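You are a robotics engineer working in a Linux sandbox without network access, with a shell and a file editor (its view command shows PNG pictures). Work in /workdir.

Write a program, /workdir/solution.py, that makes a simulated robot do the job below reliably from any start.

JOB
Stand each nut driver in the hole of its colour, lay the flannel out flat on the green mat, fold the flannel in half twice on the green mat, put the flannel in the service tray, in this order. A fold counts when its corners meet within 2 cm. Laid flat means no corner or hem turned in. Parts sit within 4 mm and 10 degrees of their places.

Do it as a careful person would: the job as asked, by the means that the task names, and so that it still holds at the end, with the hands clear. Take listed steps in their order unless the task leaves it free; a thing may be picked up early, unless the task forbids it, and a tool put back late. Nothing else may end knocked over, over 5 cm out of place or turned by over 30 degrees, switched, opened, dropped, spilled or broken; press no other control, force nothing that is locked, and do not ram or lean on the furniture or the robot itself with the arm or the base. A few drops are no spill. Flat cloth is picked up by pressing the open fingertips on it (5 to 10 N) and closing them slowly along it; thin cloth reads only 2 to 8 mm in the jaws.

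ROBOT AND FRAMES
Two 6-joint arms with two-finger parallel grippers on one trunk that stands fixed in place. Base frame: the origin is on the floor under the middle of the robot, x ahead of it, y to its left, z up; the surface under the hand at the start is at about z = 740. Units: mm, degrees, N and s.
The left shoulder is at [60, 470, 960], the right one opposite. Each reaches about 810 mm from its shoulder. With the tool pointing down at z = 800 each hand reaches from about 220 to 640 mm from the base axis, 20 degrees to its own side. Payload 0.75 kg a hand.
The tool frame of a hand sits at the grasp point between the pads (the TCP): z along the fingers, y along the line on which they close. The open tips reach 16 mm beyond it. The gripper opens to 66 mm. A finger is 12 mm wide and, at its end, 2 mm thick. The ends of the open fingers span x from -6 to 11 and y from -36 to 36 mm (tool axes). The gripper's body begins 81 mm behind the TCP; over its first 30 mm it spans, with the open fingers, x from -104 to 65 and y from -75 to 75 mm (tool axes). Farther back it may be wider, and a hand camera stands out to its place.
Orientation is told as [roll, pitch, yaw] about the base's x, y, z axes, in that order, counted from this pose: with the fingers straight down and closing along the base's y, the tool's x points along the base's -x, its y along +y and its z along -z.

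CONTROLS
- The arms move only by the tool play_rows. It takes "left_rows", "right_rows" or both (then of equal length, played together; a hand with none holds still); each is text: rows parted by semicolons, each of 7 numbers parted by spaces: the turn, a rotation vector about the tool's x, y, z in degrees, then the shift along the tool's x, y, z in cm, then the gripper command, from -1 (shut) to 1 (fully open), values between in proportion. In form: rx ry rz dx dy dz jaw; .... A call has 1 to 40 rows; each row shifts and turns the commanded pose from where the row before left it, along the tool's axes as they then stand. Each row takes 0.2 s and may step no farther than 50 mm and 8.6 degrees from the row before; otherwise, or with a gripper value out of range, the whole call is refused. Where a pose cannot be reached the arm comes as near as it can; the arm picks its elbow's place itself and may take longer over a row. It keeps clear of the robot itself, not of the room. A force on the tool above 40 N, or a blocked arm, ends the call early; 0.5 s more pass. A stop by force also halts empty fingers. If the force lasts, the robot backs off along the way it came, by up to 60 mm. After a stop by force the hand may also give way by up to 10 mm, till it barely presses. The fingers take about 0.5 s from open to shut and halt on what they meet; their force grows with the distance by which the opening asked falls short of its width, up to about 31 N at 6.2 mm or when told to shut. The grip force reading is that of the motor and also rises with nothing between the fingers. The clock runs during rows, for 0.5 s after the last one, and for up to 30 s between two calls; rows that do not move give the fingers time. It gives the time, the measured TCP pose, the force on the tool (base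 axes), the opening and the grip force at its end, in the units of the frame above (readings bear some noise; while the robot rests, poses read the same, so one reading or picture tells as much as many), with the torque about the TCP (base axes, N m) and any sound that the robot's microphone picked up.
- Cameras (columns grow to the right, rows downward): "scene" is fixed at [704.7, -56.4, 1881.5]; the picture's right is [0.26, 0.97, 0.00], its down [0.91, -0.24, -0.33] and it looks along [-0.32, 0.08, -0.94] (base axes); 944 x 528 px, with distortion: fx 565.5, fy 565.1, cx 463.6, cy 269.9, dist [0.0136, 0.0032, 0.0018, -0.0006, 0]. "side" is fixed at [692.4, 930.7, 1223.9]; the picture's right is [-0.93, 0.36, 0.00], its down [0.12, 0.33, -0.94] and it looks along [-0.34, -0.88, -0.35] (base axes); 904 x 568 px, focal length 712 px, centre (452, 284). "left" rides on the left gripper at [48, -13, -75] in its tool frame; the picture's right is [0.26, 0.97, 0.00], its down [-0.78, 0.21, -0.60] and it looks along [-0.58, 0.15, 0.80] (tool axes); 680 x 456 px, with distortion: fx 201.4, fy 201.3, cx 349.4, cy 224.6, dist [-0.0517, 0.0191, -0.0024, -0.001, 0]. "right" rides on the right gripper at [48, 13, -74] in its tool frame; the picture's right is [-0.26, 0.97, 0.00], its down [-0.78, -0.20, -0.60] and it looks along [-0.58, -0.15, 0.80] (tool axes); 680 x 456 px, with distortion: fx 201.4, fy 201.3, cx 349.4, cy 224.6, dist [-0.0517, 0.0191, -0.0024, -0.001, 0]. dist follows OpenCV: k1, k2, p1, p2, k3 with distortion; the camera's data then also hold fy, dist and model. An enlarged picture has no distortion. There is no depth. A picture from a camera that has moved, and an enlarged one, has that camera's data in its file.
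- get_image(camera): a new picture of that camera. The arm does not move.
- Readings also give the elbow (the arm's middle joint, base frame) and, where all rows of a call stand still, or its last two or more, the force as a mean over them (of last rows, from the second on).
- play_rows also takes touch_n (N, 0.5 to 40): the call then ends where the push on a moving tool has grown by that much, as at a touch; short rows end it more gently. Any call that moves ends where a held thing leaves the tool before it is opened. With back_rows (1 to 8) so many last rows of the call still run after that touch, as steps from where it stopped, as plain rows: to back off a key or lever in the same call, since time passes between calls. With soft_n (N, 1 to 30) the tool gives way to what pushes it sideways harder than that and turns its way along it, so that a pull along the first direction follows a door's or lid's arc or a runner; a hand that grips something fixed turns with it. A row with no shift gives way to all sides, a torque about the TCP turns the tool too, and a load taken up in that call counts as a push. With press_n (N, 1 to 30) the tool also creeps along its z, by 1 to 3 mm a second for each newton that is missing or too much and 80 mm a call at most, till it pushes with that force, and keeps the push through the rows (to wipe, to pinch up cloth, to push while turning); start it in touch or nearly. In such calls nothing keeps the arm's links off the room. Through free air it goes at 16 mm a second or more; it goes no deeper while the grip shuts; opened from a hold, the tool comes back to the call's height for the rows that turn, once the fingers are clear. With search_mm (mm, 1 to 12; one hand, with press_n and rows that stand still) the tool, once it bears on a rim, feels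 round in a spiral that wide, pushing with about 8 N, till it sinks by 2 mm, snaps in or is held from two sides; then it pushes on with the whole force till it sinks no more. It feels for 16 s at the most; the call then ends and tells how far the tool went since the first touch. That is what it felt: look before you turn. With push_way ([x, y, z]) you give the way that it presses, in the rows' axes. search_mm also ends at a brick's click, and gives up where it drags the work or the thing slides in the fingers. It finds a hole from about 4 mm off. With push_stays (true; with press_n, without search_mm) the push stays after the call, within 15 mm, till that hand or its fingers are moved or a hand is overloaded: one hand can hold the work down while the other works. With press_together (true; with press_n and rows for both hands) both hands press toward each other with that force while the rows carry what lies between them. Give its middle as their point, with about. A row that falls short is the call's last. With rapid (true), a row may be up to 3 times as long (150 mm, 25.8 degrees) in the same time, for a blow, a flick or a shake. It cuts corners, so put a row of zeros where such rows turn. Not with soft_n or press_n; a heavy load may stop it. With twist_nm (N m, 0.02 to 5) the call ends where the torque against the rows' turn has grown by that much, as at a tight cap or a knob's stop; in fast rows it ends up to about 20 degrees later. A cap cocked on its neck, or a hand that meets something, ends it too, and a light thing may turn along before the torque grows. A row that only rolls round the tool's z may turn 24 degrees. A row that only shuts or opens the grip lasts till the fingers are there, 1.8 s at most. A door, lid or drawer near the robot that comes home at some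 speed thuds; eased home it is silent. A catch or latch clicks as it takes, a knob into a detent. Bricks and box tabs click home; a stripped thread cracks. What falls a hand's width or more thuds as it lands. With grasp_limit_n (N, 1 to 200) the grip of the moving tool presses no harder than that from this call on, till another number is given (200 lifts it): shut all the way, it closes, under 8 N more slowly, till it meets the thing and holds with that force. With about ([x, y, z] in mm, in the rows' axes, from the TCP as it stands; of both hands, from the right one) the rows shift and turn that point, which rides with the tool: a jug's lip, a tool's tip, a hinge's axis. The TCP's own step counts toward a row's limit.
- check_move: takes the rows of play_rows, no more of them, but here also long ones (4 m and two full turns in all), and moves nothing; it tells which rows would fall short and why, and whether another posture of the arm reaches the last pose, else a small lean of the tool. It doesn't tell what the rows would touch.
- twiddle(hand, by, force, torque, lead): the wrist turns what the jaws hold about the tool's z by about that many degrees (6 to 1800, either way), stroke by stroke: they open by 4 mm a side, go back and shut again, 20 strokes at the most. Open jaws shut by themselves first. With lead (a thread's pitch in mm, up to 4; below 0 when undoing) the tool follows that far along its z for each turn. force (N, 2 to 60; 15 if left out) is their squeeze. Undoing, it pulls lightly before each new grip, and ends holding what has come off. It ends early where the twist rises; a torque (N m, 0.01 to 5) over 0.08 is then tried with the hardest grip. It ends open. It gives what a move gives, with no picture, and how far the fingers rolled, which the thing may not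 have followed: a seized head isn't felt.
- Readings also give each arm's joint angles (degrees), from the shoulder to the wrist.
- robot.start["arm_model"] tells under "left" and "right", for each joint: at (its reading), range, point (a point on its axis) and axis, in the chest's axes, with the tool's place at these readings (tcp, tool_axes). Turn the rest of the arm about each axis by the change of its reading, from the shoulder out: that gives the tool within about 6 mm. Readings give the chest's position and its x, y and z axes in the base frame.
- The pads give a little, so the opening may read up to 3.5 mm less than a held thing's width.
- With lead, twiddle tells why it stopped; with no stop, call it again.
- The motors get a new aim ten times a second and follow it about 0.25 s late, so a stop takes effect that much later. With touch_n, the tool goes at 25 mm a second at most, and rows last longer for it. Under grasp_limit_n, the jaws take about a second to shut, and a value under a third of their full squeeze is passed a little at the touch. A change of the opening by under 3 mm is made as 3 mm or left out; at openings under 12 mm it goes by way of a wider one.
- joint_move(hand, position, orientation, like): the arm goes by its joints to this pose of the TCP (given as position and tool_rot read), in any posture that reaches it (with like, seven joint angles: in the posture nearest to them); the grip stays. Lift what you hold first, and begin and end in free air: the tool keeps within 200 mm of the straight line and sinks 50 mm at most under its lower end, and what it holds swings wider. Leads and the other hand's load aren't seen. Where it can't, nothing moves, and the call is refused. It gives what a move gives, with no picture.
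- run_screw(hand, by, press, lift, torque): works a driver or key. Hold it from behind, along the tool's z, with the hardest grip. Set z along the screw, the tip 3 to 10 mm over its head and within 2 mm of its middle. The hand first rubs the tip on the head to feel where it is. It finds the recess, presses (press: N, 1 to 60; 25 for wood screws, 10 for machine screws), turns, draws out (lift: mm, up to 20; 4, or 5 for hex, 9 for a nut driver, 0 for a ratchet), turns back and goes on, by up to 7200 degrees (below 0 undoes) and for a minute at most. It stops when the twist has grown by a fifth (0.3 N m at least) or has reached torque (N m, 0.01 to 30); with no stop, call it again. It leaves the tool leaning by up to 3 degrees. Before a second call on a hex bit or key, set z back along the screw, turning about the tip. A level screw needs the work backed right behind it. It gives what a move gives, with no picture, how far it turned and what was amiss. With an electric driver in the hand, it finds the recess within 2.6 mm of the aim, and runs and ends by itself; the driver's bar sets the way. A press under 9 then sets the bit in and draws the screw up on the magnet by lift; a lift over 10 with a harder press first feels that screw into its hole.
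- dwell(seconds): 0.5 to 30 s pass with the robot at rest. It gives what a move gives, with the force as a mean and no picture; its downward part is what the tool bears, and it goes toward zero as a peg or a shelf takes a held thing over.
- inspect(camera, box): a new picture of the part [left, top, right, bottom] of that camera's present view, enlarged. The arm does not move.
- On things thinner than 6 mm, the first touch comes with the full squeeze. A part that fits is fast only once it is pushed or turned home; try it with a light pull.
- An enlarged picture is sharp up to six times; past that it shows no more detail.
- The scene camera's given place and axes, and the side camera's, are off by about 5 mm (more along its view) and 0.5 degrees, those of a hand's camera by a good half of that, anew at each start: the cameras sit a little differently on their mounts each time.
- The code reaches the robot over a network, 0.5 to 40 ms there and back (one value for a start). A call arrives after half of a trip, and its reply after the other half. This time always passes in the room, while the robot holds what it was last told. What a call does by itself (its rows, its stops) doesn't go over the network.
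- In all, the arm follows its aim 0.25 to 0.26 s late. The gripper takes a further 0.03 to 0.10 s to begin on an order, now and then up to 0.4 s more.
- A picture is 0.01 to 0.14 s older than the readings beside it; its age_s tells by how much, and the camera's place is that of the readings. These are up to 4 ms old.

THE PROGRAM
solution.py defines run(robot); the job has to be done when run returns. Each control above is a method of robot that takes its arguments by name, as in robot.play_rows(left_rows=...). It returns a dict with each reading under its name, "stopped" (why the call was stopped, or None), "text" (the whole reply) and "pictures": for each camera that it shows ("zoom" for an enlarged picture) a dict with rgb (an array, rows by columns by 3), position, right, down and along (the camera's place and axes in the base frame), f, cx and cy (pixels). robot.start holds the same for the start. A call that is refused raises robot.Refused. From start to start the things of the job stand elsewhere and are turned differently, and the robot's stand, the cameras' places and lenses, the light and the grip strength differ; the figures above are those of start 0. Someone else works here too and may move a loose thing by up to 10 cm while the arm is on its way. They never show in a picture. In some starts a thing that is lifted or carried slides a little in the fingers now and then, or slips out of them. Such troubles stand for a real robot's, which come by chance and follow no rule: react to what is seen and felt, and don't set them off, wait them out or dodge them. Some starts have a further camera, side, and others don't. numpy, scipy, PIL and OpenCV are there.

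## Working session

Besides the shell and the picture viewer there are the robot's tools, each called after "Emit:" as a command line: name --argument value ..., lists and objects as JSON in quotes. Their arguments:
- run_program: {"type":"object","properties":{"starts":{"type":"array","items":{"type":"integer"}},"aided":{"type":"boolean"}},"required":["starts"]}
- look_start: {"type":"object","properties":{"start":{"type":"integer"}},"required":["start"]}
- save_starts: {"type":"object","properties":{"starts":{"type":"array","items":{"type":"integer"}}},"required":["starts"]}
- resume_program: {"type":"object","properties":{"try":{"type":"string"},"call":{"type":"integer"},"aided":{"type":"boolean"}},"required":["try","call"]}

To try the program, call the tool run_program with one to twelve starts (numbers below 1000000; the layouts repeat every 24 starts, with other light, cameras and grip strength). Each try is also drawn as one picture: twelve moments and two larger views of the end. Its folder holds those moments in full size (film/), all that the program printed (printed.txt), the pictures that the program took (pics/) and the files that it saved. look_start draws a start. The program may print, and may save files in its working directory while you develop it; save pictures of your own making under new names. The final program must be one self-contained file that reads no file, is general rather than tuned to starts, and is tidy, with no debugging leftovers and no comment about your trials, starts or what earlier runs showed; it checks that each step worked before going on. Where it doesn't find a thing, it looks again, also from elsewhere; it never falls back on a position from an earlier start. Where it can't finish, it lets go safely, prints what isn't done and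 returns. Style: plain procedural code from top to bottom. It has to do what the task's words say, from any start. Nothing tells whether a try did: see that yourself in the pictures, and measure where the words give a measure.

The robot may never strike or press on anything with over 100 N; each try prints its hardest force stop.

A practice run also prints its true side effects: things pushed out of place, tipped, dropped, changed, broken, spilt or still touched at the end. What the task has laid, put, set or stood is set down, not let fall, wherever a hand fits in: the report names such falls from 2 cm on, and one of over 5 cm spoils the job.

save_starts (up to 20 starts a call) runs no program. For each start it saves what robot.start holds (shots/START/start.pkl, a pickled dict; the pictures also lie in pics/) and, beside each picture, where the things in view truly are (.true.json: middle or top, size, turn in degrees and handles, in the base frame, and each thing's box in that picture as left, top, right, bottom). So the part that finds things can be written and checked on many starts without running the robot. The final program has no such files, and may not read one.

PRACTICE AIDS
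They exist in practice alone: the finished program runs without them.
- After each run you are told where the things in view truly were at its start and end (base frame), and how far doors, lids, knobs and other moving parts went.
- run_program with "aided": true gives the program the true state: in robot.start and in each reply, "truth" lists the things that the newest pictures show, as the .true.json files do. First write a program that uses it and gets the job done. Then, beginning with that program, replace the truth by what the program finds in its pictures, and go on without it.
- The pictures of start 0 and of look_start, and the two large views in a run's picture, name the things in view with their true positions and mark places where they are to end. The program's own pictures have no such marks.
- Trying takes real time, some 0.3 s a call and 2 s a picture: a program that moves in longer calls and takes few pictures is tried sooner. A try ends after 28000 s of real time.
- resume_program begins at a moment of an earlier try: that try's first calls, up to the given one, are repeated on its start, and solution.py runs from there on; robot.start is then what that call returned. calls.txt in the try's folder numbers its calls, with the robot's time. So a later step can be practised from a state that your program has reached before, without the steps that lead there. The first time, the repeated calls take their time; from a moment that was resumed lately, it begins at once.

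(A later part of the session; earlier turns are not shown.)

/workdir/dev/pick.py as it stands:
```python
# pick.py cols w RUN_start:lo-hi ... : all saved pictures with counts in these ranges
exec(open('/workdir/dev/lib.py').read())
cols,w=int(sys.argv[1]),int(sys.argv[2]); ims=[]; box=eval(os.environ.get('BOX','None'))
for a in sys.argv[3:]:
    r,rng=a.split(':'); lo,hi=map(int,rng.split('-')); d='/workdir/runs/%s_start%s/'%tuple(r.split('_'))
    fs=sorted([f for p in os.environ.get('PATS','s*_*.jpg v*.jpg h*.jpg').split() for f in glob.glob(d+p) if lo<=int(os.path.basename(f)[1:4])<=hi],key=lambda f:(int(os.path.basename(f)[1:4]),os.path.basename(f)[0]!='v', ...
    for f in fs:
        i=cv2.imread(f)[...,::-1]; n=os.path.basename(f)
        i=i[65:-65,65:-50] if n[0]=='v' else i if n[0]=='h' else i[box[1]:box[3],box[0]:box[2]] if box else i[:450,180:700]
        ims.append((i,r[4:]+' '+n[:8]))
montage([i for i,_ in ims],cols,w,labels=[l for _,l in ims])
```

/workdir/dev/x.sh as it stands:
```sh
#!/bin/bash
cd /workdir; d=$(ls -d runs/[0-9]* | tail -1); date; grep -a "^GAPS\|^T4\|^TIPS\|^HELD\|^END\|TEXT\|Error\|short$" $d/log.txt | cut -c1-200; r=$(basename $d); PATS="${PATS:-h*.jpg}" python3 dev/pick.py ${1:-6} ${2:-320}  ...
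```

```bash
cd /workdir; PATS='h*_3*.jpg h*top.jpg' bash dev/x.sh 7 270; for s in 72 73 74 75 76 77 78 82 86 90 92; do echo "== $s"; grep -a "^LAY OUT\|^flat?\|^slide" runs/093_start$s/log.txt | grep -a -A4 "^LAY OUT" | grep -av "^--" | sed 's/\[\[.*//; s/array//; s/  */ /g; s/^slide \(\[[^]]*\]\).*/slide \1/' | awk '/^LAY/{printf "\n%s", $0; next} /^flat/{sub(/^flat\? /,""); sub(/ share/,""); printf " | %s", $0; next} {printf " | %s", $0}' | cut -c1-250 | head -5; done
```

```text
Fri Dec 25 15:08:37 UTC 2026
END [[-202.94188674214186, -282.44538926845973], [-35.96468240404808, -285.2045977481647]] -91.41618197824226
END bite 25.469766069308207
TIPS [ 86 -24  -3] [66.0]
TIPS [ 83 -27 -39] [66.0]
HELD fold 2.4 32.1
GAPS2 held [374, -8, 18] [399, 19, 17] [2, 18, 11] 3d 399 xy 399
TIPS [ 83 -18 -12] [2.4]
T4 held tip [-140, -258, 7] [[-50, 121, 1], [-56, -277, -5], [-38, -278, -16], [-24, 96, 2]]
T4 share 0.01 tip [-137, -255, 15] [[-50, 121, 1], [-58, -278, 6], [-38, -285, 2], [-24, 96, 2]]
T4 share 0.05 tip [-140, -241, 26] [[-49, 120, 1], [-61, -264, 36], [-45, -276, 36], [-23, 95, 1]]
T4 share 0.13 tip [-140, -214, 34] [[-49, 120, 1], [-61, -186, 22], [-55, -155, 11], [-23, 95, 1]]
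T4 share 0.35 tip [-139, -140, 41] [[-49, 120, 1], [-68, -110, 23], [-52, -92, 11], [-23, 95, 2]]
T4 share 0.70 tip [-137, -21, 44] [[-49, 120, 1], [-59, 3, 45], [-39, 21, 47], [-23, 95, 2]]
T4 share 0.97 tip [-135, 72, 43] [[-49, 121, 1], [-55, 88, 56], [-32, 98, 64], [-24, 98, 1]]
T4 lowered tip [-136, 89, 23] [[-48, 121, 1], [-57, 106, 42], [-35, 113, 51], [-22, 103, 1]]
TIPS [79 16 18] [2.5]
T4 released tip [-286, -290, 253] [[-48, 121, 1], [-53, 127, 10], [-31, 141, 8], [-21, 106, 1]]
GAPS2 released [7, 5, 9] [20, -17, 7] [-14, -27, 0] 3d 40 xy 39
== 72

LAY OUT flung True far 161 near -133 short 0 | [ 0.6 -0.9 -3. 25.6] dent 3.3 [ 7. 8.6 8.9 10. ] 0.997  | [ 5.6 -1.6 -3.7 24.8] dent 2.8 [ 0. 9.8 9.3 10. ] 1.001  | [-2.2 50.9 -2.1 85.2] dent 3.3 [10. 8.1 8.7 6.8] 0.820 
LAY OUT flung False far 211 near -133 short 0 | [-6.7 13.5 5.8 16. ] dent 5.0 [9.8 6.7 9.2 6.8] 0.989  | [-2.2 0.9 6.6 12.4] dent 4.0 [10. 5.8 8.5 6.8] 1.005  | [243.4 -65.3 238.7 -22.5] dent 21.2 [ 9.9 10. 6.3 8.5] 0.439  | [ 0.4 253.3 3.4 244.5] de
== 73

LAY OUT flung True far 153 near -141 short 0 | [-0.8 27.4 -3.7 5.8] dent 6.0 [ 6.8 10. 9.9 8.4] 0.983  | [ 1.9 27.2 -3.4 -1. ] dent 7.6 [ 8.2 10. 9.6 9.2] 0.985  | [ 1. 60.6 -3.8 56.6] dent 3.3 [ 7.8 10. 9.8 6.5] 0.854 
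LAY OUT flung False far 203 near -141 short 0 | [ 9.6 2.2 -4.1 1.9] dent 10.2 [ 9.2 7.6 10. 9.3] 1.002  | [ 4.6 -1.3 -4.2 -1.7] dent 6.3 [ 9.5 10. 10. 9.3] 1.012  | [226.6 133.2 231.3 127.7] dent -0.0 [4. 4.6 0. 4.6] 0.272  | [127.4 230.1 97.2 263.4]
LAY OUT flung True far 153 near -141 short 0 | [ 1.4 18.9 -0.9 18. ] dent 9.3 [10. 10. 10. 9.6] 0.947  | [ 1.4 18.9 -0.9 18. ] dent 9.3 [10. 10. 10. 9.6] 0.947  | [ 3.3 68.7 -6.3 116.1] dent 2.7 [ 8.8 10. 10. 2.8] 0.791 
LAY OUT flung False far 203 near -141 short 0
== 74

LAY OUT flung True far 140 near -154 short 0 | [ 2.1 17.1 1.8 12.7] dent 8.4 [ 8.8 9.2 10. 8.4] 0.951  | [ 2.1 17.1 1.8 12.7] dent 8.4 [ 8.8 9.2 10. 8.4] 0.951  | [ 3.1 31.7 22.8 75.7] dent 18.7 [ 8.7 10. 9. 8.2] 0.819 
LAY OUT flung False far 140 near -204 short 0 | slide [59.7 -0.1] | [ 5.3 6.7 -2.5 3.2] dent 3.3 [ 7.5 10. 9.9 8.1] 1.003  | [ 5.3 6.7 -2.5 3.2] dent 3.3 [ 7.5 10. 9.9 8.1] 1.003  | [ -8.9 176. -0.8 172.9] dent 4.3 [ 5.3 10. 8.7 4.8] 0.504 
LAY OUT flung True far 140 near -154 short 0 | [-0.6 19.1 -1. 41.6] dent 4.4 [ 5.8 10. 10. 5.8] 0.934  | [-0.6 19.1 -1. 41.6] dent 4.4 [ 5.8 10. 10. 5.8] 0.934  | [ 2.1 85.9 23.4 119.5] dent 28.6 [7.1 9.8 7.7 0. ] 0.676  | slide [-92.9 -26.6]
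LAY OUT flung False far 140 near -204 short 0 | slide [59. -0.1] | [ 1.8 17.6 -3.8 3. ] dent 6.2 [8.1 9.4 9.8 9.9] 0.994  | [ 3.8 16.1 -4.5 5.5] dent 6.1 [9.2 9.9 9.4 9.6] 0.993  | [-0.2 71.7 0.3 51.8] dent 8.7 [ 9.2 10. 10. 4.9] 0.820 
== 75

LAY OUT flung True far 162 near -132 short 0 | [-7.3 18.3 -2.5 15.4] dent 2.7 [ 8.9 10. 9.7 8.9] 0.966  | [ 3.9 -0.1 -4.5 -1.6] dent 20.3 [ 9.5 10. 9.9 9.1] 0.984  | [-2.2 84.8 -7.9 90.6] dent 4.3 [ 9.3 10. 10. 7.9] 0.781 
LAY OUT flung False far 212 near -132 short 0 | [-0.2 40.1 -5.7 37.7] dent 6.6 [ 9.7 10. 10. 8.7] 0.904  | [-0.2 40.1 -5.7 37.7] dent 6.6 [ 9.7 10. 10. 8.7] 0.904  | [ -0.9 132.4 -4.4 131.7] dent 4.0 [ 7.9 10. 10. 6.7] 0.607  | [ 13.4 98.3 40.7 106.1
LAY OUT flung True far 162 near -132 short 0 | [-0.3 27. -2.9 36.6] dent 8.8 [ 9.1 9.8 10. 9.2] 0.913  | [-0.3 27. -2.9 36.6] dent 8.8 [ 9.1 9.8 10. 9.2] 0.913  | [ 2.8 115.9 -1.9 116.1] dent 3.9 [ 8.6 10. 6.8 8. ] 0.658 
LAY OUT flung False far 212 near -132 short 0 | [-5.5 18.8 2.4 4.8] dent 6.7 [ 8. 10. 8.2 9.7] 0.978  | [0.2 3.1 1.3 4.5] dent 5.7 [ 8.9 10. 8.3 0. ] 1.006  | [ 4.5 56.3 -5.5 83.3] dent 9.0 [ 9.9 10. 10. 8. ] 0.790 
== 76

LAY OUT flung True far 162 near -132 short 0 | [-2.4 13.3 3.8 10.7] dent 6.1 [ 5.7 10. 10. 9.6] 0.967  | [ 1.6 -1.9 2.8 -3.1] dent 18.7 [ 9.1 10. 10. 9.4] 0.990  | [ 7.3 65.3 -4.4 50.2] dent 3.2 [ 8.9 10. 10. 9.1] 0.847 
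LAY OUT flung False far 212 near -132 short 0 | [-4.1 8.2 -7.5 20.8] dent 3.1 [ 8. 9.8 10. 9.4] 0.996  | [-0.2 1.3 -7.5 3.9] dent 4.4 [ 7.8 10. 10. 9.8] 1.014  | slide [ -46.9 -134.8] | slide [ 0.8 -69.4]
== 77

LAY OUT flung True far 150 near -144 short 0 | [-0.5 7.1 -5.6 17.7] dent 7.6 [ 9.6 10. 10. 8.1] 0.968  | [ 0.2 -2.6 -4.3 20.6] dent 13.6 [ 9.3 10. 10. 8.3] 0.973  | [ 0.3 63.8 -1.9 68.5] dent 2.4 [ 8.8 10. 10. 8.6] 0.815 
LAY OUT flung False far 160 near -184 short 0 | slide [45.3 -0.2] | [ 7.3 -1.7 0.7 7.1] dent 4.2 [ 8.7 9.9 10. 0. ] 1.005  | [ 7.3 -1.7 0.7 7.1] dent 4.2 [ 8.7 9.9 10. 0. ] 1.005  | [-0.9 95.4 -2.6 61.6] dent 5.5 [ 8.4 10. 0. 6.6] 0.796 
LAY OUT flung True far 150 near -144 short 0 | [-2.7 2.5 1.3 12.5] dent 5.5 [ 6.3 10. 9.5 8.9] 1.008  | [-2.5 -0.6 0.6 0.9] dent 5.3 [ 7.7 10. 9.2 8.9] 1.017  | [210.1 134. 227.6 135.2] dent 2.6 [0. 4.7 4.7 9.4] 0.295  | [110.1 95.3 52.1 57.9] dent 1
== 78

LAY OUT flung True far 151 near -143 short 0 | [-3.7 8.7 5.8 6.9] dent 3.2 [ 6. 9.2 10. 9.5] 1.000  | [-4.8 -1.2 6.4 0.2] dent 3.2 [ 9.6 10. 10. 9.6] 1.007  | [251.6 -62.6 242.7 -36.6] dent 12.7 [ 0. 7.9 10. 10. ] 0.441  | [ 2.9 206.6 -8.6 198.4] den
LAY OUT flung True far 151 near -143 short 0 | slide [11.2 -0. ] | [16.4 63.5 -5.1 -4.7] dent 18.8 [10. 10. 10. 9.3] 0.889  | [16.4 63.5 -5.1 -4.7] dent 18.8 [10. 10. 10. 9.3] 0.889  | [ 34.4 221.4 -3.9 80.5] dent 30.6 [ 9.6 10. 9.2 7.5] 0.578 
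LAY OUT flung False far 201 near -143 short 0 | [ 2.4 24.3 -0.4 27.8] dent 10.5 [ 6.3 10. 10. 8.8] 0.930  | [ 2.4 24.3 -0.4 27.8] dent 10.5 [ 6.3 10. 10. 8.8] 0.930 
== 82

LAY OUT flung True far 28 near -266 short 0 | slide [130.5 0.2] | [4.5 1.6 0.7 3. ] dent 3.0 [ 8.7 10. 10. 9.2] 1.000  | [4.5 1.6 0.7 3. ] dent 3.0 [ 8.7 10. 10. 9.2] 1.000  | [4.5 2.8 0.1 3. ] dent 2.8 [ 8.7 10. 10. 8.7] 1.000 
== 86

LAY OUT flung True far 196 near -98 short 0 | [ 4.8 1. -2.6 16.6] dent 4.6 [ 6.2 10. 10. 8.4] 0.991  | [ 6.5 0.6 -2.6 6.6] dent 5.4 [ 9.1 10. 10. 8.2] 0.997  | [227.6 -59.6 221.7 -61.4] dent 4.4 [ 4.5 8.8 10. 9.8] 0.508  | [ -3.4 241.1 -35.4 241.4] d
LAY OUT flung True far 196 near -98 short 0 | slide [-13.3 0. ] | slide [-13.2 0. ] | slide [-12.8 0. ] | [-1.2 58.7 8.9 13.6] dent 2.4 [ 9.4 10. 4.6 9.4] 0.970 
LAY OUT flung False far 240 near -104 short 0 | [-1.7 57.9 -0.7 17.2] dent 2.3 [ 9.1 10. 0. 8.3] 0.971  | [-1.7 57.9 -0.7 17.2] dent 2.3 [ 9.1 10. 0. 8.3] 0.971  | [ 0.4 141.1 -3.2 119.3] dent 2.5 [ 9.2 0. 10. 6.9] 0.690  | [-3.8 55.2 12.7 18.9] dent
== 90

LAY OUT flung True far 132 near -162 short 0 | slide [14.2 -2.3] | [ 2. -0.3 -5.5 27.3] dent 12.2 [ 9.8 8.6 8.1 10. ] 0.965  | [ 9.2 1. -4.7 9.3] dent 18.9 [10. 8.5 8.3 10. ] 0.980  | slide [23.9 12.5]
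LAY OUT flung False far 132 near -212 short 0 | slide [71.5 -0.8] | [ 3.4 -1.8 -3.7 7.9] dent 3.7 [10. 8. 10. 10.] 1.003  | [ 3.4 -1.8 -3.7 7.9] dent 3.7 [10. 8. 10. 10.] 1.003  | [ -4.5 163.1 -2.4 170.7] dent 4.8 [10. 6.5 8.7 10. ] 0.505 
LAY OUT flung True far 132 near -162 short 0 | slide [25.6 -0.3] | [10.6 0.9 -3.8 4. ] dent 4.9 [ 8.8 10. 10. 7.6] 0.994  | [10.6 0.9 -3.8 4. ] dent 4.9 [ 8.8 10. 10. 7.6] 0.994  | [-11. 186.7 1.6 185.5] dent 4.0 [ 6.1 10. 7.8 7.2] 0.461 
== 92

LAY OUT flung True far 146 near -148 short 0 | [12.2 6.4 28.4 15.4] dent 14.4 [6.4 6.1 0. 8.8] 0.961  | [12.2 6.4 28.4 15.4] dent 14.4 [6.4 6.1 0. 8.8] 0.961  | [ 15. 134.3 4.4 99.3] dent 1.7 [9.1 0. 3.7 4.7] 0.721 
LAY OUT flung False far 188 near -156 short 0 | [ 6.5 31.2 0.8 24.4] dent 2.0 [ 7.5 4. 10. 9.8] 0.971  | [ 6.5 31.2 0.8 24.4] dent 2.0 [ 7.5 4. 10. 9.8] 0.971  | [ 1.8 65.1 6.9 54.5] dent 6.1 [ 9.4 10. 9. 9.6] 0.828 
LAY OUT flung True far 146 near -148 short 0 | [ 1.4 15.6 24. 19.7] dent 4.7 [8.9 6.2 0. 8.5] 0.985  | [ 1.4 15.6 24. 19.7] dent 4.7 [8.9 6.2 0. 8.5] 0.985  | [ 13.7 136.6 -22.1 210.3] dent 18.5 [5.5 4.1 0. 3.7] 0.592  | slide [-139.7 -34. ]
LAY OUT flung False far 188 near -156 short 0 | [ 8.9 15.9 18.6 19.7] dent 6.9 [9.8 8.3 0. 9.1] 0.969  | [ 8.9 15.9 18.6 19.7] dent 6.9 [9.8 8.3 0. 9.1] 0.969  | [13.4 84.7 -1.9 83.9] dent 6.1 [4.5 0. 8.4 4.5] 0.790 
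```

View /workdir/dev/v.jpg

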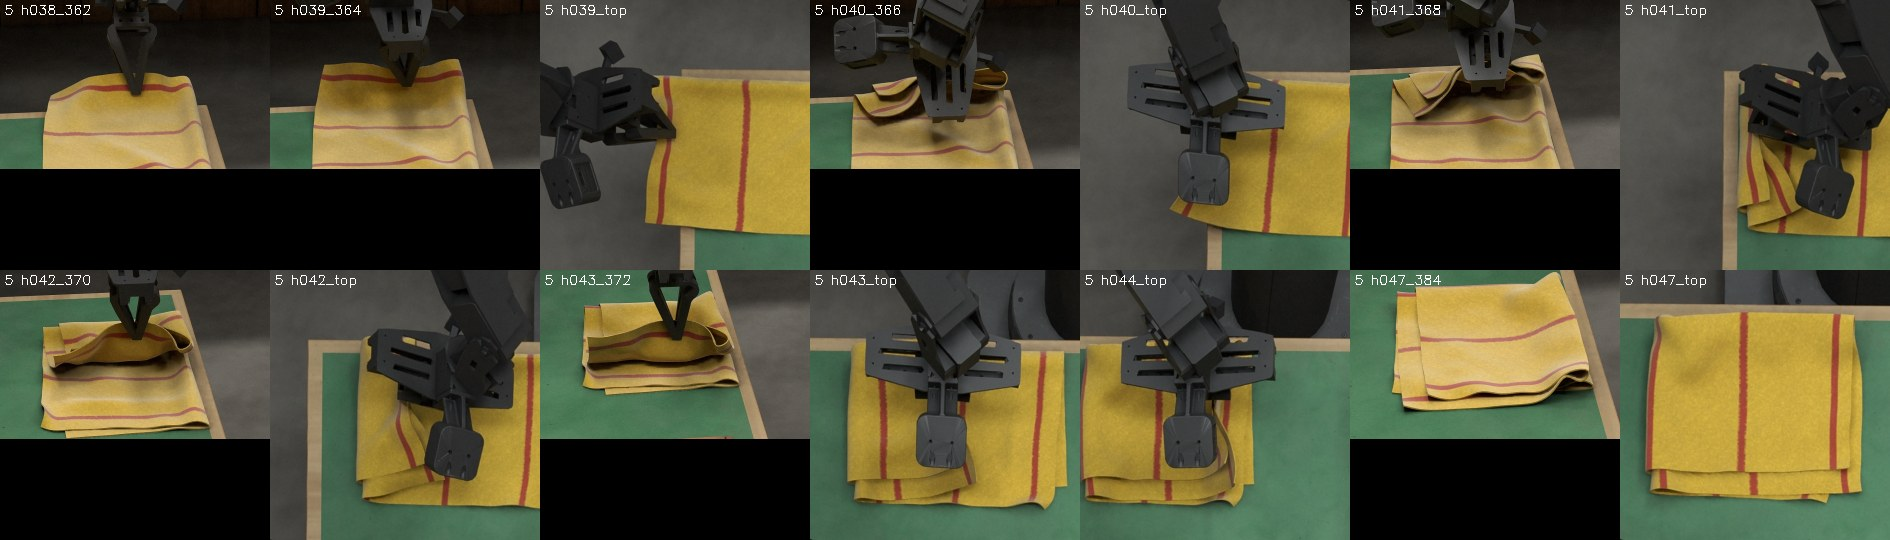

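```bash
cd /workdir; cat src/g_standing.py; grep -av "^\[\|   pic" runs/093_start79/log.txt | tail -42 | cut -c1-200
```

```text
def look_for_drivers():
    """Look from above for all drivers that don't stand yet."""
    park(HANDS, tray_corners(60))
    camera = take_close_up("scene", tray_corners(30))
    S.lying = {colour: find_driver(camera, colour, from_frame(S.tray, [-130, 0]), 190)
               for colour in COLOURS if colour not in S.standing}
    log("lying", {c: d and np.r_[d.middle, d.heading] for c, d in S.lying.items()})  # DEV


def search_driver(colour):
    """Look for a lying driver in the tray and round it, from above and then with the hands."""
    look_for_drivers()
    driver = S.lying[colour]
    for x, y in ((0, 0), (0, -1), (1, 0), (0, 1), (1, -1), (1, 1)):
        centre = from_frame(S.tray, [-130 + 220 * x, 220 * y])
        driver = driver or find_driver(take_close_up("scene", square_round(centre, 220, TABLE_Z)), colour, centre, 150)
    for x, y in ((-170, 0), (-170, -90), (-170, 90), (-80, 0), (-80, -90), (-80, 90), (-130, -230), (80, 0)):
        centre = from_frame(S.tray, [x, y])
        hand = min(HANDS, key=lambda hand: distance_from(hand, centre))
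        options = postures(hand, at_height(centre, 900), tool_axes(bearing(hand, centre), -5), margin=2)
        if options and not driver:
            park([other_hand(hand)], mat_corners())
            travel(hand, max(options, key=lambda q: q[4]), FULLY_OPEN)
            driver = find_driver(take_picture(hand), colour, centre, 110)
    return driver


def draw_clear(driver):
    """With the shut fingertips on its handle, draw a driver that no hand can grip away from the rail."""
    back = at_height(-direction(S.tray[2]), 0)
    top = driver.middle - 5 * back + 5 * UP
    options = ((hand, q) for hand in sorted(HANDS, key=lambda hand: distance_from(hand, top)) for lean in (30, 40, 20)
               for q in postures(hand, top, tool_axes(S.tray[2], lean), TIP, 1) if elbow_room(hand, q) > -4 and q[4] > 0)
    hand, q = next(options, (None, None))
    if hand and within(S.tray, ((-120, -157), (-25, 157)), top):
        park([other_hand(hand)], mat_corners())
        travel(hand, line(hand, q, top + 40 * UP + 20 * back)[-1], 0.0)
        move(hand, top + 16 * UP, step=10)
        settle([hand], 2.0)
        move(hand, top, step=5)
        move(hand, top + 70 * back, step=8)
        move(hand, top + 80 * back + 60 * UP, step=15)


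def pick_up_driver(colour):
    """Grip a driver by its handle and lift it; returns the grip, or None."""
    driver = S.lying.get(colour)
    for _ in range(6):
        driver = driver or search_driver(colour)
        if not driver:
            return None
        grip = plan_grip(driver, colour)
        if not grip:
            draw_clear(driver)
            driver = None
            continue
        hand, axes = grip.hand, tool_axes(driver.heading + grip.roll, grip.lean)
        park([other_hand(hand)], mat_corners())
        above = grip_place(driver) + 65 * UP + at_height(20 * unit(axes[:2, 0]), 0)
        travel(hand, line(hand, grip.posture, above, point=grip.point)[-1], FULLY_OPEN, 835)
        camera = take_picture(hand)
        expected, driver = driver, find_driver(camera, colour, driver.middle, 40)
        log("look", colour, expected, driver and np.r_[driver.middle - expected.middle, driver.heading])  # DEV
        if driver and length(driver.middle - expected.middle) < 12 and abs(wrap(driver.heading - expected.heading)) < 10:
            break
    else:
        return None
    S.lying[colour] = None
    place, axes = grip_place(driver), tool_axes(driver.heading + grip.roll, grip.lean)
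    move(hand, place + 28 * UP, axes, grip.point, 12, 38.0)
    settle([hand], 2.0, grip.point)
    move(hand, place, axes, grip.point, 5, touch_n=14)
    if now_at(hand, grip.point)[0][2] < place[2] + 7:
        set_opening([hand], 0.0, 1)
        set_opening([hand], 0.0, 2)
    place, axes = now_at(hand, TCP)
    grip.way = axes.T @ at_height(direction(driver.heading), 0)
    grip.tip = axes.T @ (driver.middle - place) + (DRIVER_LENGTH - HANDLE_LENGTH / 2) * grip.way
    grip.way[1] = grip.tip[1] = 0.0
    S.held = dict(vars(grip), colour=colour)  # DEV
    if not holds_driver(hand):
        set_opening([hand], 38.0)
    move(hand, aimed_at(hand)[0] + 50 * UP, step=15)
    anchor(hand)
    return grip if holds_driver(hand) else None


def holds_driver(hand):
    return 16 < width(hand) < 27


def carry_driver(grip, end):
    """Swing a held driver to a posture; returns whether it is there and still held."""
    load = [grip.tip, grip.tip - DRIVER_LENGTH * grip.way]
    for _ in range(3):
        stopped = follow({grip.hand: swing(grip.hand, S.goal[grip.hand], end, load, 12, 30)})
        if not stopped or not holds_driver(grip.hand):
            break
        move(grip.hand, aimed_at(grip.hand)[0] + 30 * UP, step=15)
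        anchor(grip.hand)
    return not stopped and holds_driver(grip.hand)


def lay_driver(colour, grip):
    """Set a held driver down in the tray, to be gripped afresh."""
    hand, low = grip.hand, laying_posture(grip, free_slot(colour))
    low = grip.posture if low is None else low
    place, axes = tool_pose(hand, low, grip.point)
    if carry_driver(grip, line(hand, low, place + 55 * UP, point=grip.point)[-1]):
        move(hand, place + 25 * UP, axes, grip.point, 10)
        move(hand, place + 2 * UP, axes, grip.point, 5, touch_n=14)
    set_opening([hand], 38.0)
    move(hand, aimed_at(hand)[0] + 50 * UP, step=15)


def lower_onto(hand, place, axes, tip):
    """Come down to a place with every joint from the same side each time, so that misses repeat."""
    high = line(hand, S.goal[hand], place + 11 * UP, axes, tip, 12)
    end = solve_near(hand, place, axes, high[-1], tip)
    back = high[-1] - end
    back = np.where(back < -0.05, -1, 1) * np.maximum(np.abs(back), 0.35)
    return follow({hand: high + [end + share * back for share in (1, 1, 0.7, 0.4, 0.15, 0)]})


def enter_hole(grip, hole, axes):
    """Bring the socket over a hole by sight and try it; returns whether it went in."""
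    hand, aim, tries = grip.hand, hole.copy(), 0
    for look in range(10):
        lower_onto(hand, at_height(aim, RAIL_Z + 4), axes, grip.tip)
        camera = take_close_up(hand, square_round(hole, 26, RAIL_Z))
        seen = holds_driver(hand) and find_socket(camera, hole)
        if not seen:
            return False
        ray = unit(at_height(seen[1], RAIL_Z) - camera["position"])
        miss = seen[0] - meet_level(camera["position"], ray, now_at(hand, grip.tip)[0][2])[:2]
        log("socket", "hole", seen[0] - hole, "miss", miss, "tip", now_at(hand, grip.tip)[0] - at_height(hole, RAIL_Z), S.size)  # DEV
        if length(miss) > 0.8 + 0.1 * look:
            aim = aim + 0.85 * miss
            if length(aim - hole) > 13:
                return False
            continue
        move(hand, at_height(aim, RAIL_Z - 13), axes, grip.tip, 4)
        height = now_at(hand, grip.tip)[0][2] - RAIL_Z
        log("tried", height, now_at(hand, grip.tip)[0] - aimed_at(hand, grip.tip)[0])  # DEV
        if height < -9.5:
            return True
        take_close_up(hand, square_round(hole, 26, RAIL_Z))  # DEV
        grip.tip, tries = grip.tip + 0.6 * (height + 1) * grip.way, tries + 1
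        if tries == 3:
            break
    return False


def stand_driver(colour, grip):
    """Stand a held driver in its hole and let go; returns whether it was let go in the hole."""
    hand, hole = grip.hand, S.holes[colour]
    plan = plan_standing(hand, hole, grip.tip, grip.way, S.goal[hand])
    if plan is None:
        return False
    axes, before = tool_pose(hand, plan[1])[1], at_height(hole - 50 * direction(S.tray[2]), RAIL_Z + 35)
    if not carry_driver(grip, line(hand, plan[1], before, axes, grip.tip)[-1]):
        return False
    move(hand, at_height(hole, RAIL_Z + 22), axes, grip.tip, 12)
    if enter_hole(grip, hole, axes):
        move(hand, at_height(aimed_at(hand, grip.tip)[0], RAIL_Z - HOLE_DEPTH + 3), axes, grip.tip, 6)
        tip = now_at(hand, grip.tip)[0]
        log("deep", tip - at_height(hole, RAIL_Z), tip - aimed_at(hand, grip.tip)[0])  # DEV
        take_close_up(hand, square_round(hole, 30, RAIL_Z))  # DEV
        if tip[2] < RAIL_Z - HOLE_DEPTH + 14 and length(tip - aimed_at(hand, grip.tip)[0]) < 11:
            set_opening([hand], 40.0)
            move(hand, aimed_at(hand)[0] - 55 * axes[:, 2], step=15)
            S.standing.add(colour)
            return True
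    move(hand, at_height(aimed_at(hand, grip.tip)[0], RAIL_Z + 30), axes, grip.tip, 8)
    anchor(hand)
    move(hand, before, axes, grip.tip, 12)
    return False


def stand_drivers():
    look_for_drivers()
    for _ in range(5):
        for colour in COLOURS:
            grip = colour not in S.standing and pick_up_driver(colour)
            if grip and not (grip.stands and stand_driver(colour, grip)):
                log("FAILED", colour, width(grip.hand))  # DEV
                if holds_driver(grip.hand):
                    lay_driver(colour, grip)
                look_for_drivers()
        if len(S.standing) == len(COLOURS):
            return
    raise Trouble("not standing: " + ", ".join(colour for colour in COLOURS if colour not in S.standing))


lying {'red': array([473.3, 338.8, 756.3, -61.2])}
look red namespace(score=np.float32(0.5403116), middle=array([473.3, 338.8, 756.3]), heading=np.float64(-61.19151624586766)) [ -0.6   1.5   0.  -61.5]
socket hole [ 3.8 -4.4] miss [ 2.1 -0.6] tip [-3.7  1.9  0.2] 5.650000000000003
socket hole [-22. -22.] miss [-0.  -3.8] tip [-1.1  0.5 -0.2] 3.9
socket hole [4.2 0.8] miss [ 2.4 -0.4] tip [-0.9 -3.3 -0.8] 5.650000000000003
socket hole [4. 1.] miss [ 2.8 -0.4] tip [ 1.8 -3.2  0.6] 5.650000000000003
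socket hole [5.2 1.2] miss [ 2.7 -0.4] tip [ 3.3 -3.5  0.2] 5.650000000000003
socket hole [4.4 0.4] miss [ 2.  -0.4] tip [ 5.  -5.5 -0.1] 5.650000000000003
socket hole [4.6 1.2] miss [ 1.8 -0.2] tip [ 8.7 -5.   0.6] 5.650000000000003
socket hole [4.4 1.4] miss [ 1.8 -0.2] tip [ 8.6 -5.   0.2] 5.650000000000003
FAILED red 22.0
lying {'red': array([517. , 232.1, 756.3,   0.4])}
look red namespace(score=np.float32(0.32870895), middle=array([517. , 232.1, 756.3]), heading=np.float64(0.4361349374012775)) [0.2 1.4 0.  0.2]
      TEXT left joints allow a turn about the tool's z of: [230.0, -110.0] stopped in row 4 (left hand): the held thing left the tool; the commanded pose is now the measured one
lying {'red': array([513.4, 235.6, 756.3,   1.5])}
look red namespace(score=np.float32(0.3271803), middle=array([513.4, 235.6, 756.3]), heading=np.float64(1.5365324783433891)) [0.2 1.2 0.  1.3]
socket hole [ 2.6 -1.8] miss [ 2.8 -0.8] tip [-0.7  0.6  2.3] 5.650000000000003
socket hole [ 4.4 -2.2] miss [ 2.8 -0.8] tip [ 1.8 -0.   2.2] 5.650000000000003
socket hole [ 1.4 -5.8] miss [ 2.3 -0.8] tip [ 5.1 -1.2  2.1] 5.650000000000003
socket hole [3.6 4.8] miss [ 2.3 -0.4] tip [ 7.  -1.2  1.3] 5.650000000000003
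socket hole [3.4 4.8] miss [ 1.9 -0.2] tip [ 8.6 -0.9  1.2] 5.650000000000003
socket hole [3.6 3.4] miss [ 2.6 -0.5] tip [10.2 -1.   2.6] 5.650000000000003
socket hole [ 3.8 -0.8] miss [ 1.9 -0.5] tip [11.8 -2.8  1.2] 5.650000000000003
FAILED red 21.6
lying {'red': array([513.8, 236.9, 756.3,   0.2])}
look red namespace(score=np.float32(0.33077118), middle=array([513.8, 236.9, 756.3]), heading=np.float64(0.24794838973235755)) [-0.2  1.5  0.  -0.3]
socket hole [3.4 2.2] miss [ 2.7 -0.5] tip [-0.1  1.3  2.2] 5.650000000000003
socket hole [ 3.4 -3. ] miss [ 3.4 -1. ] tip [ 1.1 -0.1  2.6] 5.650000000000003
socket hole [ 5.4 -2.6] miss [ 2.8 -0.8] tip [4.  0.5 2.1] 5.650000000000003
socket hole [ 3.2 -5. ] miss [ 2.7 -0.8] tip [ 6.1 -0.2  1.9] 5.650000000000003
socket hole [3.4 4.6] miss [ 2.3 -0.4] tip [ 9.3 -1.1  1.3] 5.650000000000003
socket hole [3.6 1.4] miss [ 2.6 -0.6] tip [10.9 -2.2  3.2] 5.650000000000003
FAILED red 21.6
lying {'red': array([515.3, 229.3, 756.3,   0.4])}
Traceback (most recent call last):
  File "solution.py", line 2521, in run
    steps[0][1]()
    ~~~~~~~~~~~^^
  File "solution.py", line 1330, in stand_drivers
    raise Trouble("not standing: " + ", ".join(colour for colour in COLOURS if colour not in S.standing))
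<run_path>.Trouble: not standing: red
```

```bash
cd /workdir; wc -l src/*.py; cat src/h_cloth_sight.py
```

```text
   193 src/a_geometry.py
   115 src/b_cameras.py
   239 src/c_landmarks.py
   293 src/d_motion.py
    64 src/e_survey.py
   232 src/f_drivers.py
   194 src/g_standing.py
   165 src/h_cloth_sight.py
    66 src/i_hanging_sight.py
   304 src/j_cloth_moves.py
   274 src/k_spreading.py
   181 src/l_folding.py
    94 src/m_stowing.py
    85 src/y_dev.py
    26 src/z_run.py
  2525 total
# ---------------------------------------------------------------- seeing the flannel

LONG_SIDE, SHORT_SIDE, HEM, CLOTH_CELL = 392.0, 335.0, 17.0, 1.5


def cloth_in(camera, centre, half, z):
    """The flannel in a top view: its mask, its outline and where its red stripes are, or None."""
    view, places, valid = top_view(camera, centre, half, z, CLOTH_CELL)
    warmth = (view[..., 0] - view[..., 2]) / (view.sum(-1) + 20)
    on_mat = within(S.mat, (-MAT_HALF, MAT_HALF), places, -4)
    in_tray = within(S.tray, TRAY_OUTSIDE, places, 12)
    yellow = (view[..., 1] - view[..., 2]) / (view.sum(-1) + 20)
    sure = valid & (warmth > 0.18) & (yellow > 0.15)
    if sure.sum() < 500:
        return None
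    usual, usual_yellow = np.median(warmth[sure]), np.median(yellow[sure])
    stripes = (warmth > 0.9 * usual) & (tint(view)[..., 0] > np.median(tint(view)[sure, 0]) + 0.28)
    mask = np.where(on_mat, warmth > 0.45 * usual, (yellow > 0.68 * usual_yellow) & (warmth > 0.7 * usual)
                    | stripes & ~in_tray) & valid
    mask = cv2.morphologyEx(mask.astype(np.uint8), cv2.MORPH_OPEN, np.ones((3, 3), np.uint8))
    mask = cv2.morphologyEx(mask, cv2.MORPH_CLOSE, cv2.getStructuringElement(cv2.MORPH_ELLIPSE, (7, 7)))
    contour = max(cv2.findContours(mask, cv2.RETR_EXTERNAL, cv2.CHAIN_APPROX_NONE)[0], key=cv2.contourArea, default=None)
    if contour is None or cv2.contourArea(contour) * CLOTH_CELL ** 2 < 6000:
        return None
    mask = cv2.drawContours(np.zeros_like(mask), [contour], 0, 1, -1)
    outline = ndimage.gaussian_filter1d(places[contour[:, 0, 1], contour[:, 0, 0]], 1.0, 0, mode="wrap")
    ground = (mask == 0) & ((view[..., 1] > 1.12 * view[..., 0]) | (warmth > 0.06) & ~on_mat)
    cloth = SimpleNamespace(view=view, ground=ground, centre=centre, origin=places[0, 0], mask=mask.astype(np.float32), outline=evenly(outline, 2.0),
                            depth=cv2.distanceTransform(mask, cv2.DIST_L2, 5) * CLOTH_CELL - CLOTH_CELL / 2,
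                            stripes=(stripes & (mask > 0)).astype(np.float32),
                            share=mask.sum() * CLOTH_CELL ** 2 / (LONG_SIDE * SHORT_SIDE), middle=places[mask > 0].mean(0))
    cloth.corners = sharp_corners(cloth)
    return cloth


def value_at(cloth, layer, places):
    places = np.asarray(places, float)
    cells = ((places[..., :2] - cloth.origin) / CLOTH_CELL)[..., ::-1]
    return sample(layer, cells.reshape(-1, 1, 2)).reshape(places.shape[:-1])


def evenly(outline, step):
    """A closed outline with its points evenly spaced, going anticlockwise."""
    closed = np.vstack([outline, outline[:1]])
    if np.sum(closed[:-1, 0] * closed[1:, 1] - closed[1:, 0] * closed[:-1, 1]) < 0:
        closed = closed[::-1]
    run = np.r_[0, np.cumsum(length(np.diff(closed, axis=0)))]
    return np.stack([np.interp(np.arange(0, run[-1], step), run, closed[:, i]) for i in (0, 1)], -1)


def sharp_corners(cloth):
    """The points of the outline that jut out, each matched with the looks of a true corner."""
    outline = cloth.outline
    ahead, behind = (unit(np.roll(outline, shift, 0) - outline) for shift in (-12, 12))
    angles = np.degrees(np.arctan2(ahead[:, 0] * behind[:, 1] - ahead[:, 1] * behind[:, 0], np.sum(ahead * behind, 1))) % 360
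    peaks = np.flatnonzero((angles == ndimage.minimum_filter1d(angles, 17, mode="wrap")) & (angles < 145))
    return [match_corner(cloth, outline[i], heading(ahead[i]) + angles[i] / 2, angles[i]) for i in peaks]


def match_corner(cloth, place, inward, angle):
    """Fit two square edges, with a stripe beside the short one; `long` is the long one's heading."""
    steps = np.arange(4.0, 35.0, 5.0)
    row = lambda offset: np.stack([np.full(len(steps), offset), steps], -1)
    inside, outside = (np.vstack([row(offset), row(offset)[:, ::-1]]) for offset in (3.0, -3.0))
    places = place + np.stack(np.mgrid[-6:7:1.5, -6:7:1.5], -1).reshape(-1, 1, 2)
    best = SimpleNamespace(place=place, inward=inward, angle=angle, long=inward, likeness=0.0)
    for turn in np.arange(-20, 21, 4):
        for side in (-1, 1):
            axes = np.array([direction(inward + turn + 45 * side), direction(inward + turn - 45 * side)])
            seen = lambda layer, points: value_at(cloth, layer, places + points @ axes).mean(1)
            stripe = np.max([seen(cloth.stripes, row(offset)) for offset in HEM + np.array([-3, 0, 3])], 0)
            likeness = (seen(cloth.mask, inside) * (1 - seen(cloth.mask, outside))) ** 2 * (0.3 + 0.7 * stripe)
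            if likeness.max() > max(best.likeness, 0.2):
                fitted = places[likeness > likeness.max() - 0.02, 0].mean(0)
                best = SimpleNamespace(place=fitted, inward=inward + turn, angle=angle, long=inward + turn + 45 * side,
                                       likeness=likeness.max())
    return best


def near_grips(cloth):
    """For each hand, the outermost spot where the side that faces the robot runs straight across the stripes."""
    slopes = np.gradient(ndimage.gaussian_filter(cloth.stripes, 1.5))
    along = S.mat[2] - 90 + wrap(np.angle(np.sum((slopes[0] + 1j * slopes[1]) ** 2), True) / 2 - S.mat[2] + 90, 180)
    chords = np.roll(cloth.outline, -7, 0) - cloth.outline
    before, after = np.roll(unit(chords), 7, 0), unit(chords)
    local = to_frame(np.array([0, 0, along]), cloth.outline)
    allowed = np.full(len(local), 24.0)
    for corner in cloth.corners:
        if corner.likeness > 0.6 and abs(wrap(corner.long - along, 180)) < 40:
            allowed[length(cloth.outline - corner.place) < 24] = 42.0
    straight = np.minimum(before @ direction(along), after @ direction(along)) > np.cos(np.radians(allowed))
    if abs(wrap(along - S.mat[2] + 90)) > 40 or straight.sum() < 80:
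        return {}
    spots = np.flatnonzero(straight & (np.abs(local[:, 1] - np.median(local[straight, 1])) < 20 + allowed))
    grips = {}
    for hand, sign, inset in zip(HANDS, (-1, 1), (4, 7)):
        i = (spots[np.argmax(sign * local[spots, 0])] - sign * inset) % len(local)
        inner = cloth.outline[(i - 18 * sign) % len(local)]
        beyond = np.max(sign * (local[local[:, 1] < local[i, 1] + 70, 0] - local[i, 0]))
        grips[hand] = SimpleNamespace(place=cloth.outline[i], index=i, beyond=beyond,
                                      inward=wrap(heading(sign * (cloth.outline[i] - inner)) + 90))
    return grips


def side_is_straight(cloth, grips):
    """Whether the flannel lies broad, and its outline runs fairly straight from one grip to the other."""
    left, right = grips["left"], grips["right"]
    arc = np.roll(cloth.outline, -left.index, 0)[:(right.index - left.index) % len(cloth.outline) + 1]
    chord = right.place - left.place
    return cloth.share > 0.42 and length(chord) > 235 and np.abs((arc - left.place) @ across(unit(chord))).max() < 28


def sides_of(corners):
    return length(np.roll(corners, -1, 0) - corners)


def outermost(cloth, way):
    """The corner of the outline that lies farthest along a heading."""
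    place = cloth.outline[np.argmax(cloth.outline @ direction(way))]
    seen = min(cloth.corners, key=lambda corner: length(corner.place - place), default=None)
    return seen.place if seen and seen.likeness > 0.6 and length(seen.place - place) < 6 else place


def four_corners(cloth):
    """The corners of an oblong outline, anticlockwise from the one nearest the mat's near left."""
    sides = np.roll(cloth.outline, -10, 0) - cloth.outline
    turn = np.angle(np.sum(np.exp(4j * (np.arctan2(sides[:, 1], sides[:, 0]) - np.radians(S.mat[2])))), True) / 4
    return np.array([outermost(cloth, S.mat[2] + turn + way) for way in (135, 225, 315, 45)])


def unevenness(cloth):
    """Below 1 where the flannel lies with a long edge toward the robot, and no corner or hem turned in."""
    corners = four_corners(cloth)
    lack = np.tile([LONG_SIDE, SHORT_SIDE], 2) - sides_of(corners)
    dent = max(cv2.pointPolygonTest(corners.astype(np.float32), tuple(point), True) for point in cloth.outline)
    likeness = [max((each.likeness for each in cloth.corners if length(each.place - corner) < 6), default=0) for corner in corners]
    log("flat?", lack, "dent %.1f" % dent, np.array(likeness) * 10, "share %.3f" % cloth.share, to_frame(S.mat, corners).astype(int).tolist())  # DEV
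    return max(lack.max() / 16, dent / 14, (1 - cloth.share) / 0.025, (1 - min(likeness)) / 0.55)


def cloth_on_table(middle=None):
    """The flannel as seen from above, in a field round the mat or round another middle."""
    middle = S.mat[:2] if middle is None else middle
    return cloth_in(take_close_up("scene", mat_corners(90) + at_height(middle - S.mat[:2], 0)), middle, MAT_HALF + 130, TABLE_Z + 3)


def look_at_cloth(hands=HANDS, middle=None):
    """Move these hands out of the way and look at the flannel from above."""
    park(hands, mat_corners(10) if middle is None else np.vstack([mat_corners(10), tray_corners()]))
    cloth = cloth_on_table(middle)
    describe(cloth)  # DEV
    if time.time() - T0 > S.cap: raise Trouble('time')  # DEV
    if cloth is None:
        raise Trouble("the flannel is not to be seen")
    return cloth


def lies_as_before(cloth):
    """Whether no part of the flannel has come on to ground that was bare."""
    now = cloth_on_table(cloth.centre)
    bare = ndimage.binary_erosion(cloth.ground, iterations=5)
    if now is not None and np.sum(now.mask[bare]) * CLOTH_CELL ** 2 >= 900: log("MOVED", np.sum(now.mask[bare]) * CLOTH_CELL ** 2)  # DEV
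    return now is not None and np.sum(now.mask[bare]) * CLOTH_CELL ** 2 < 900
```

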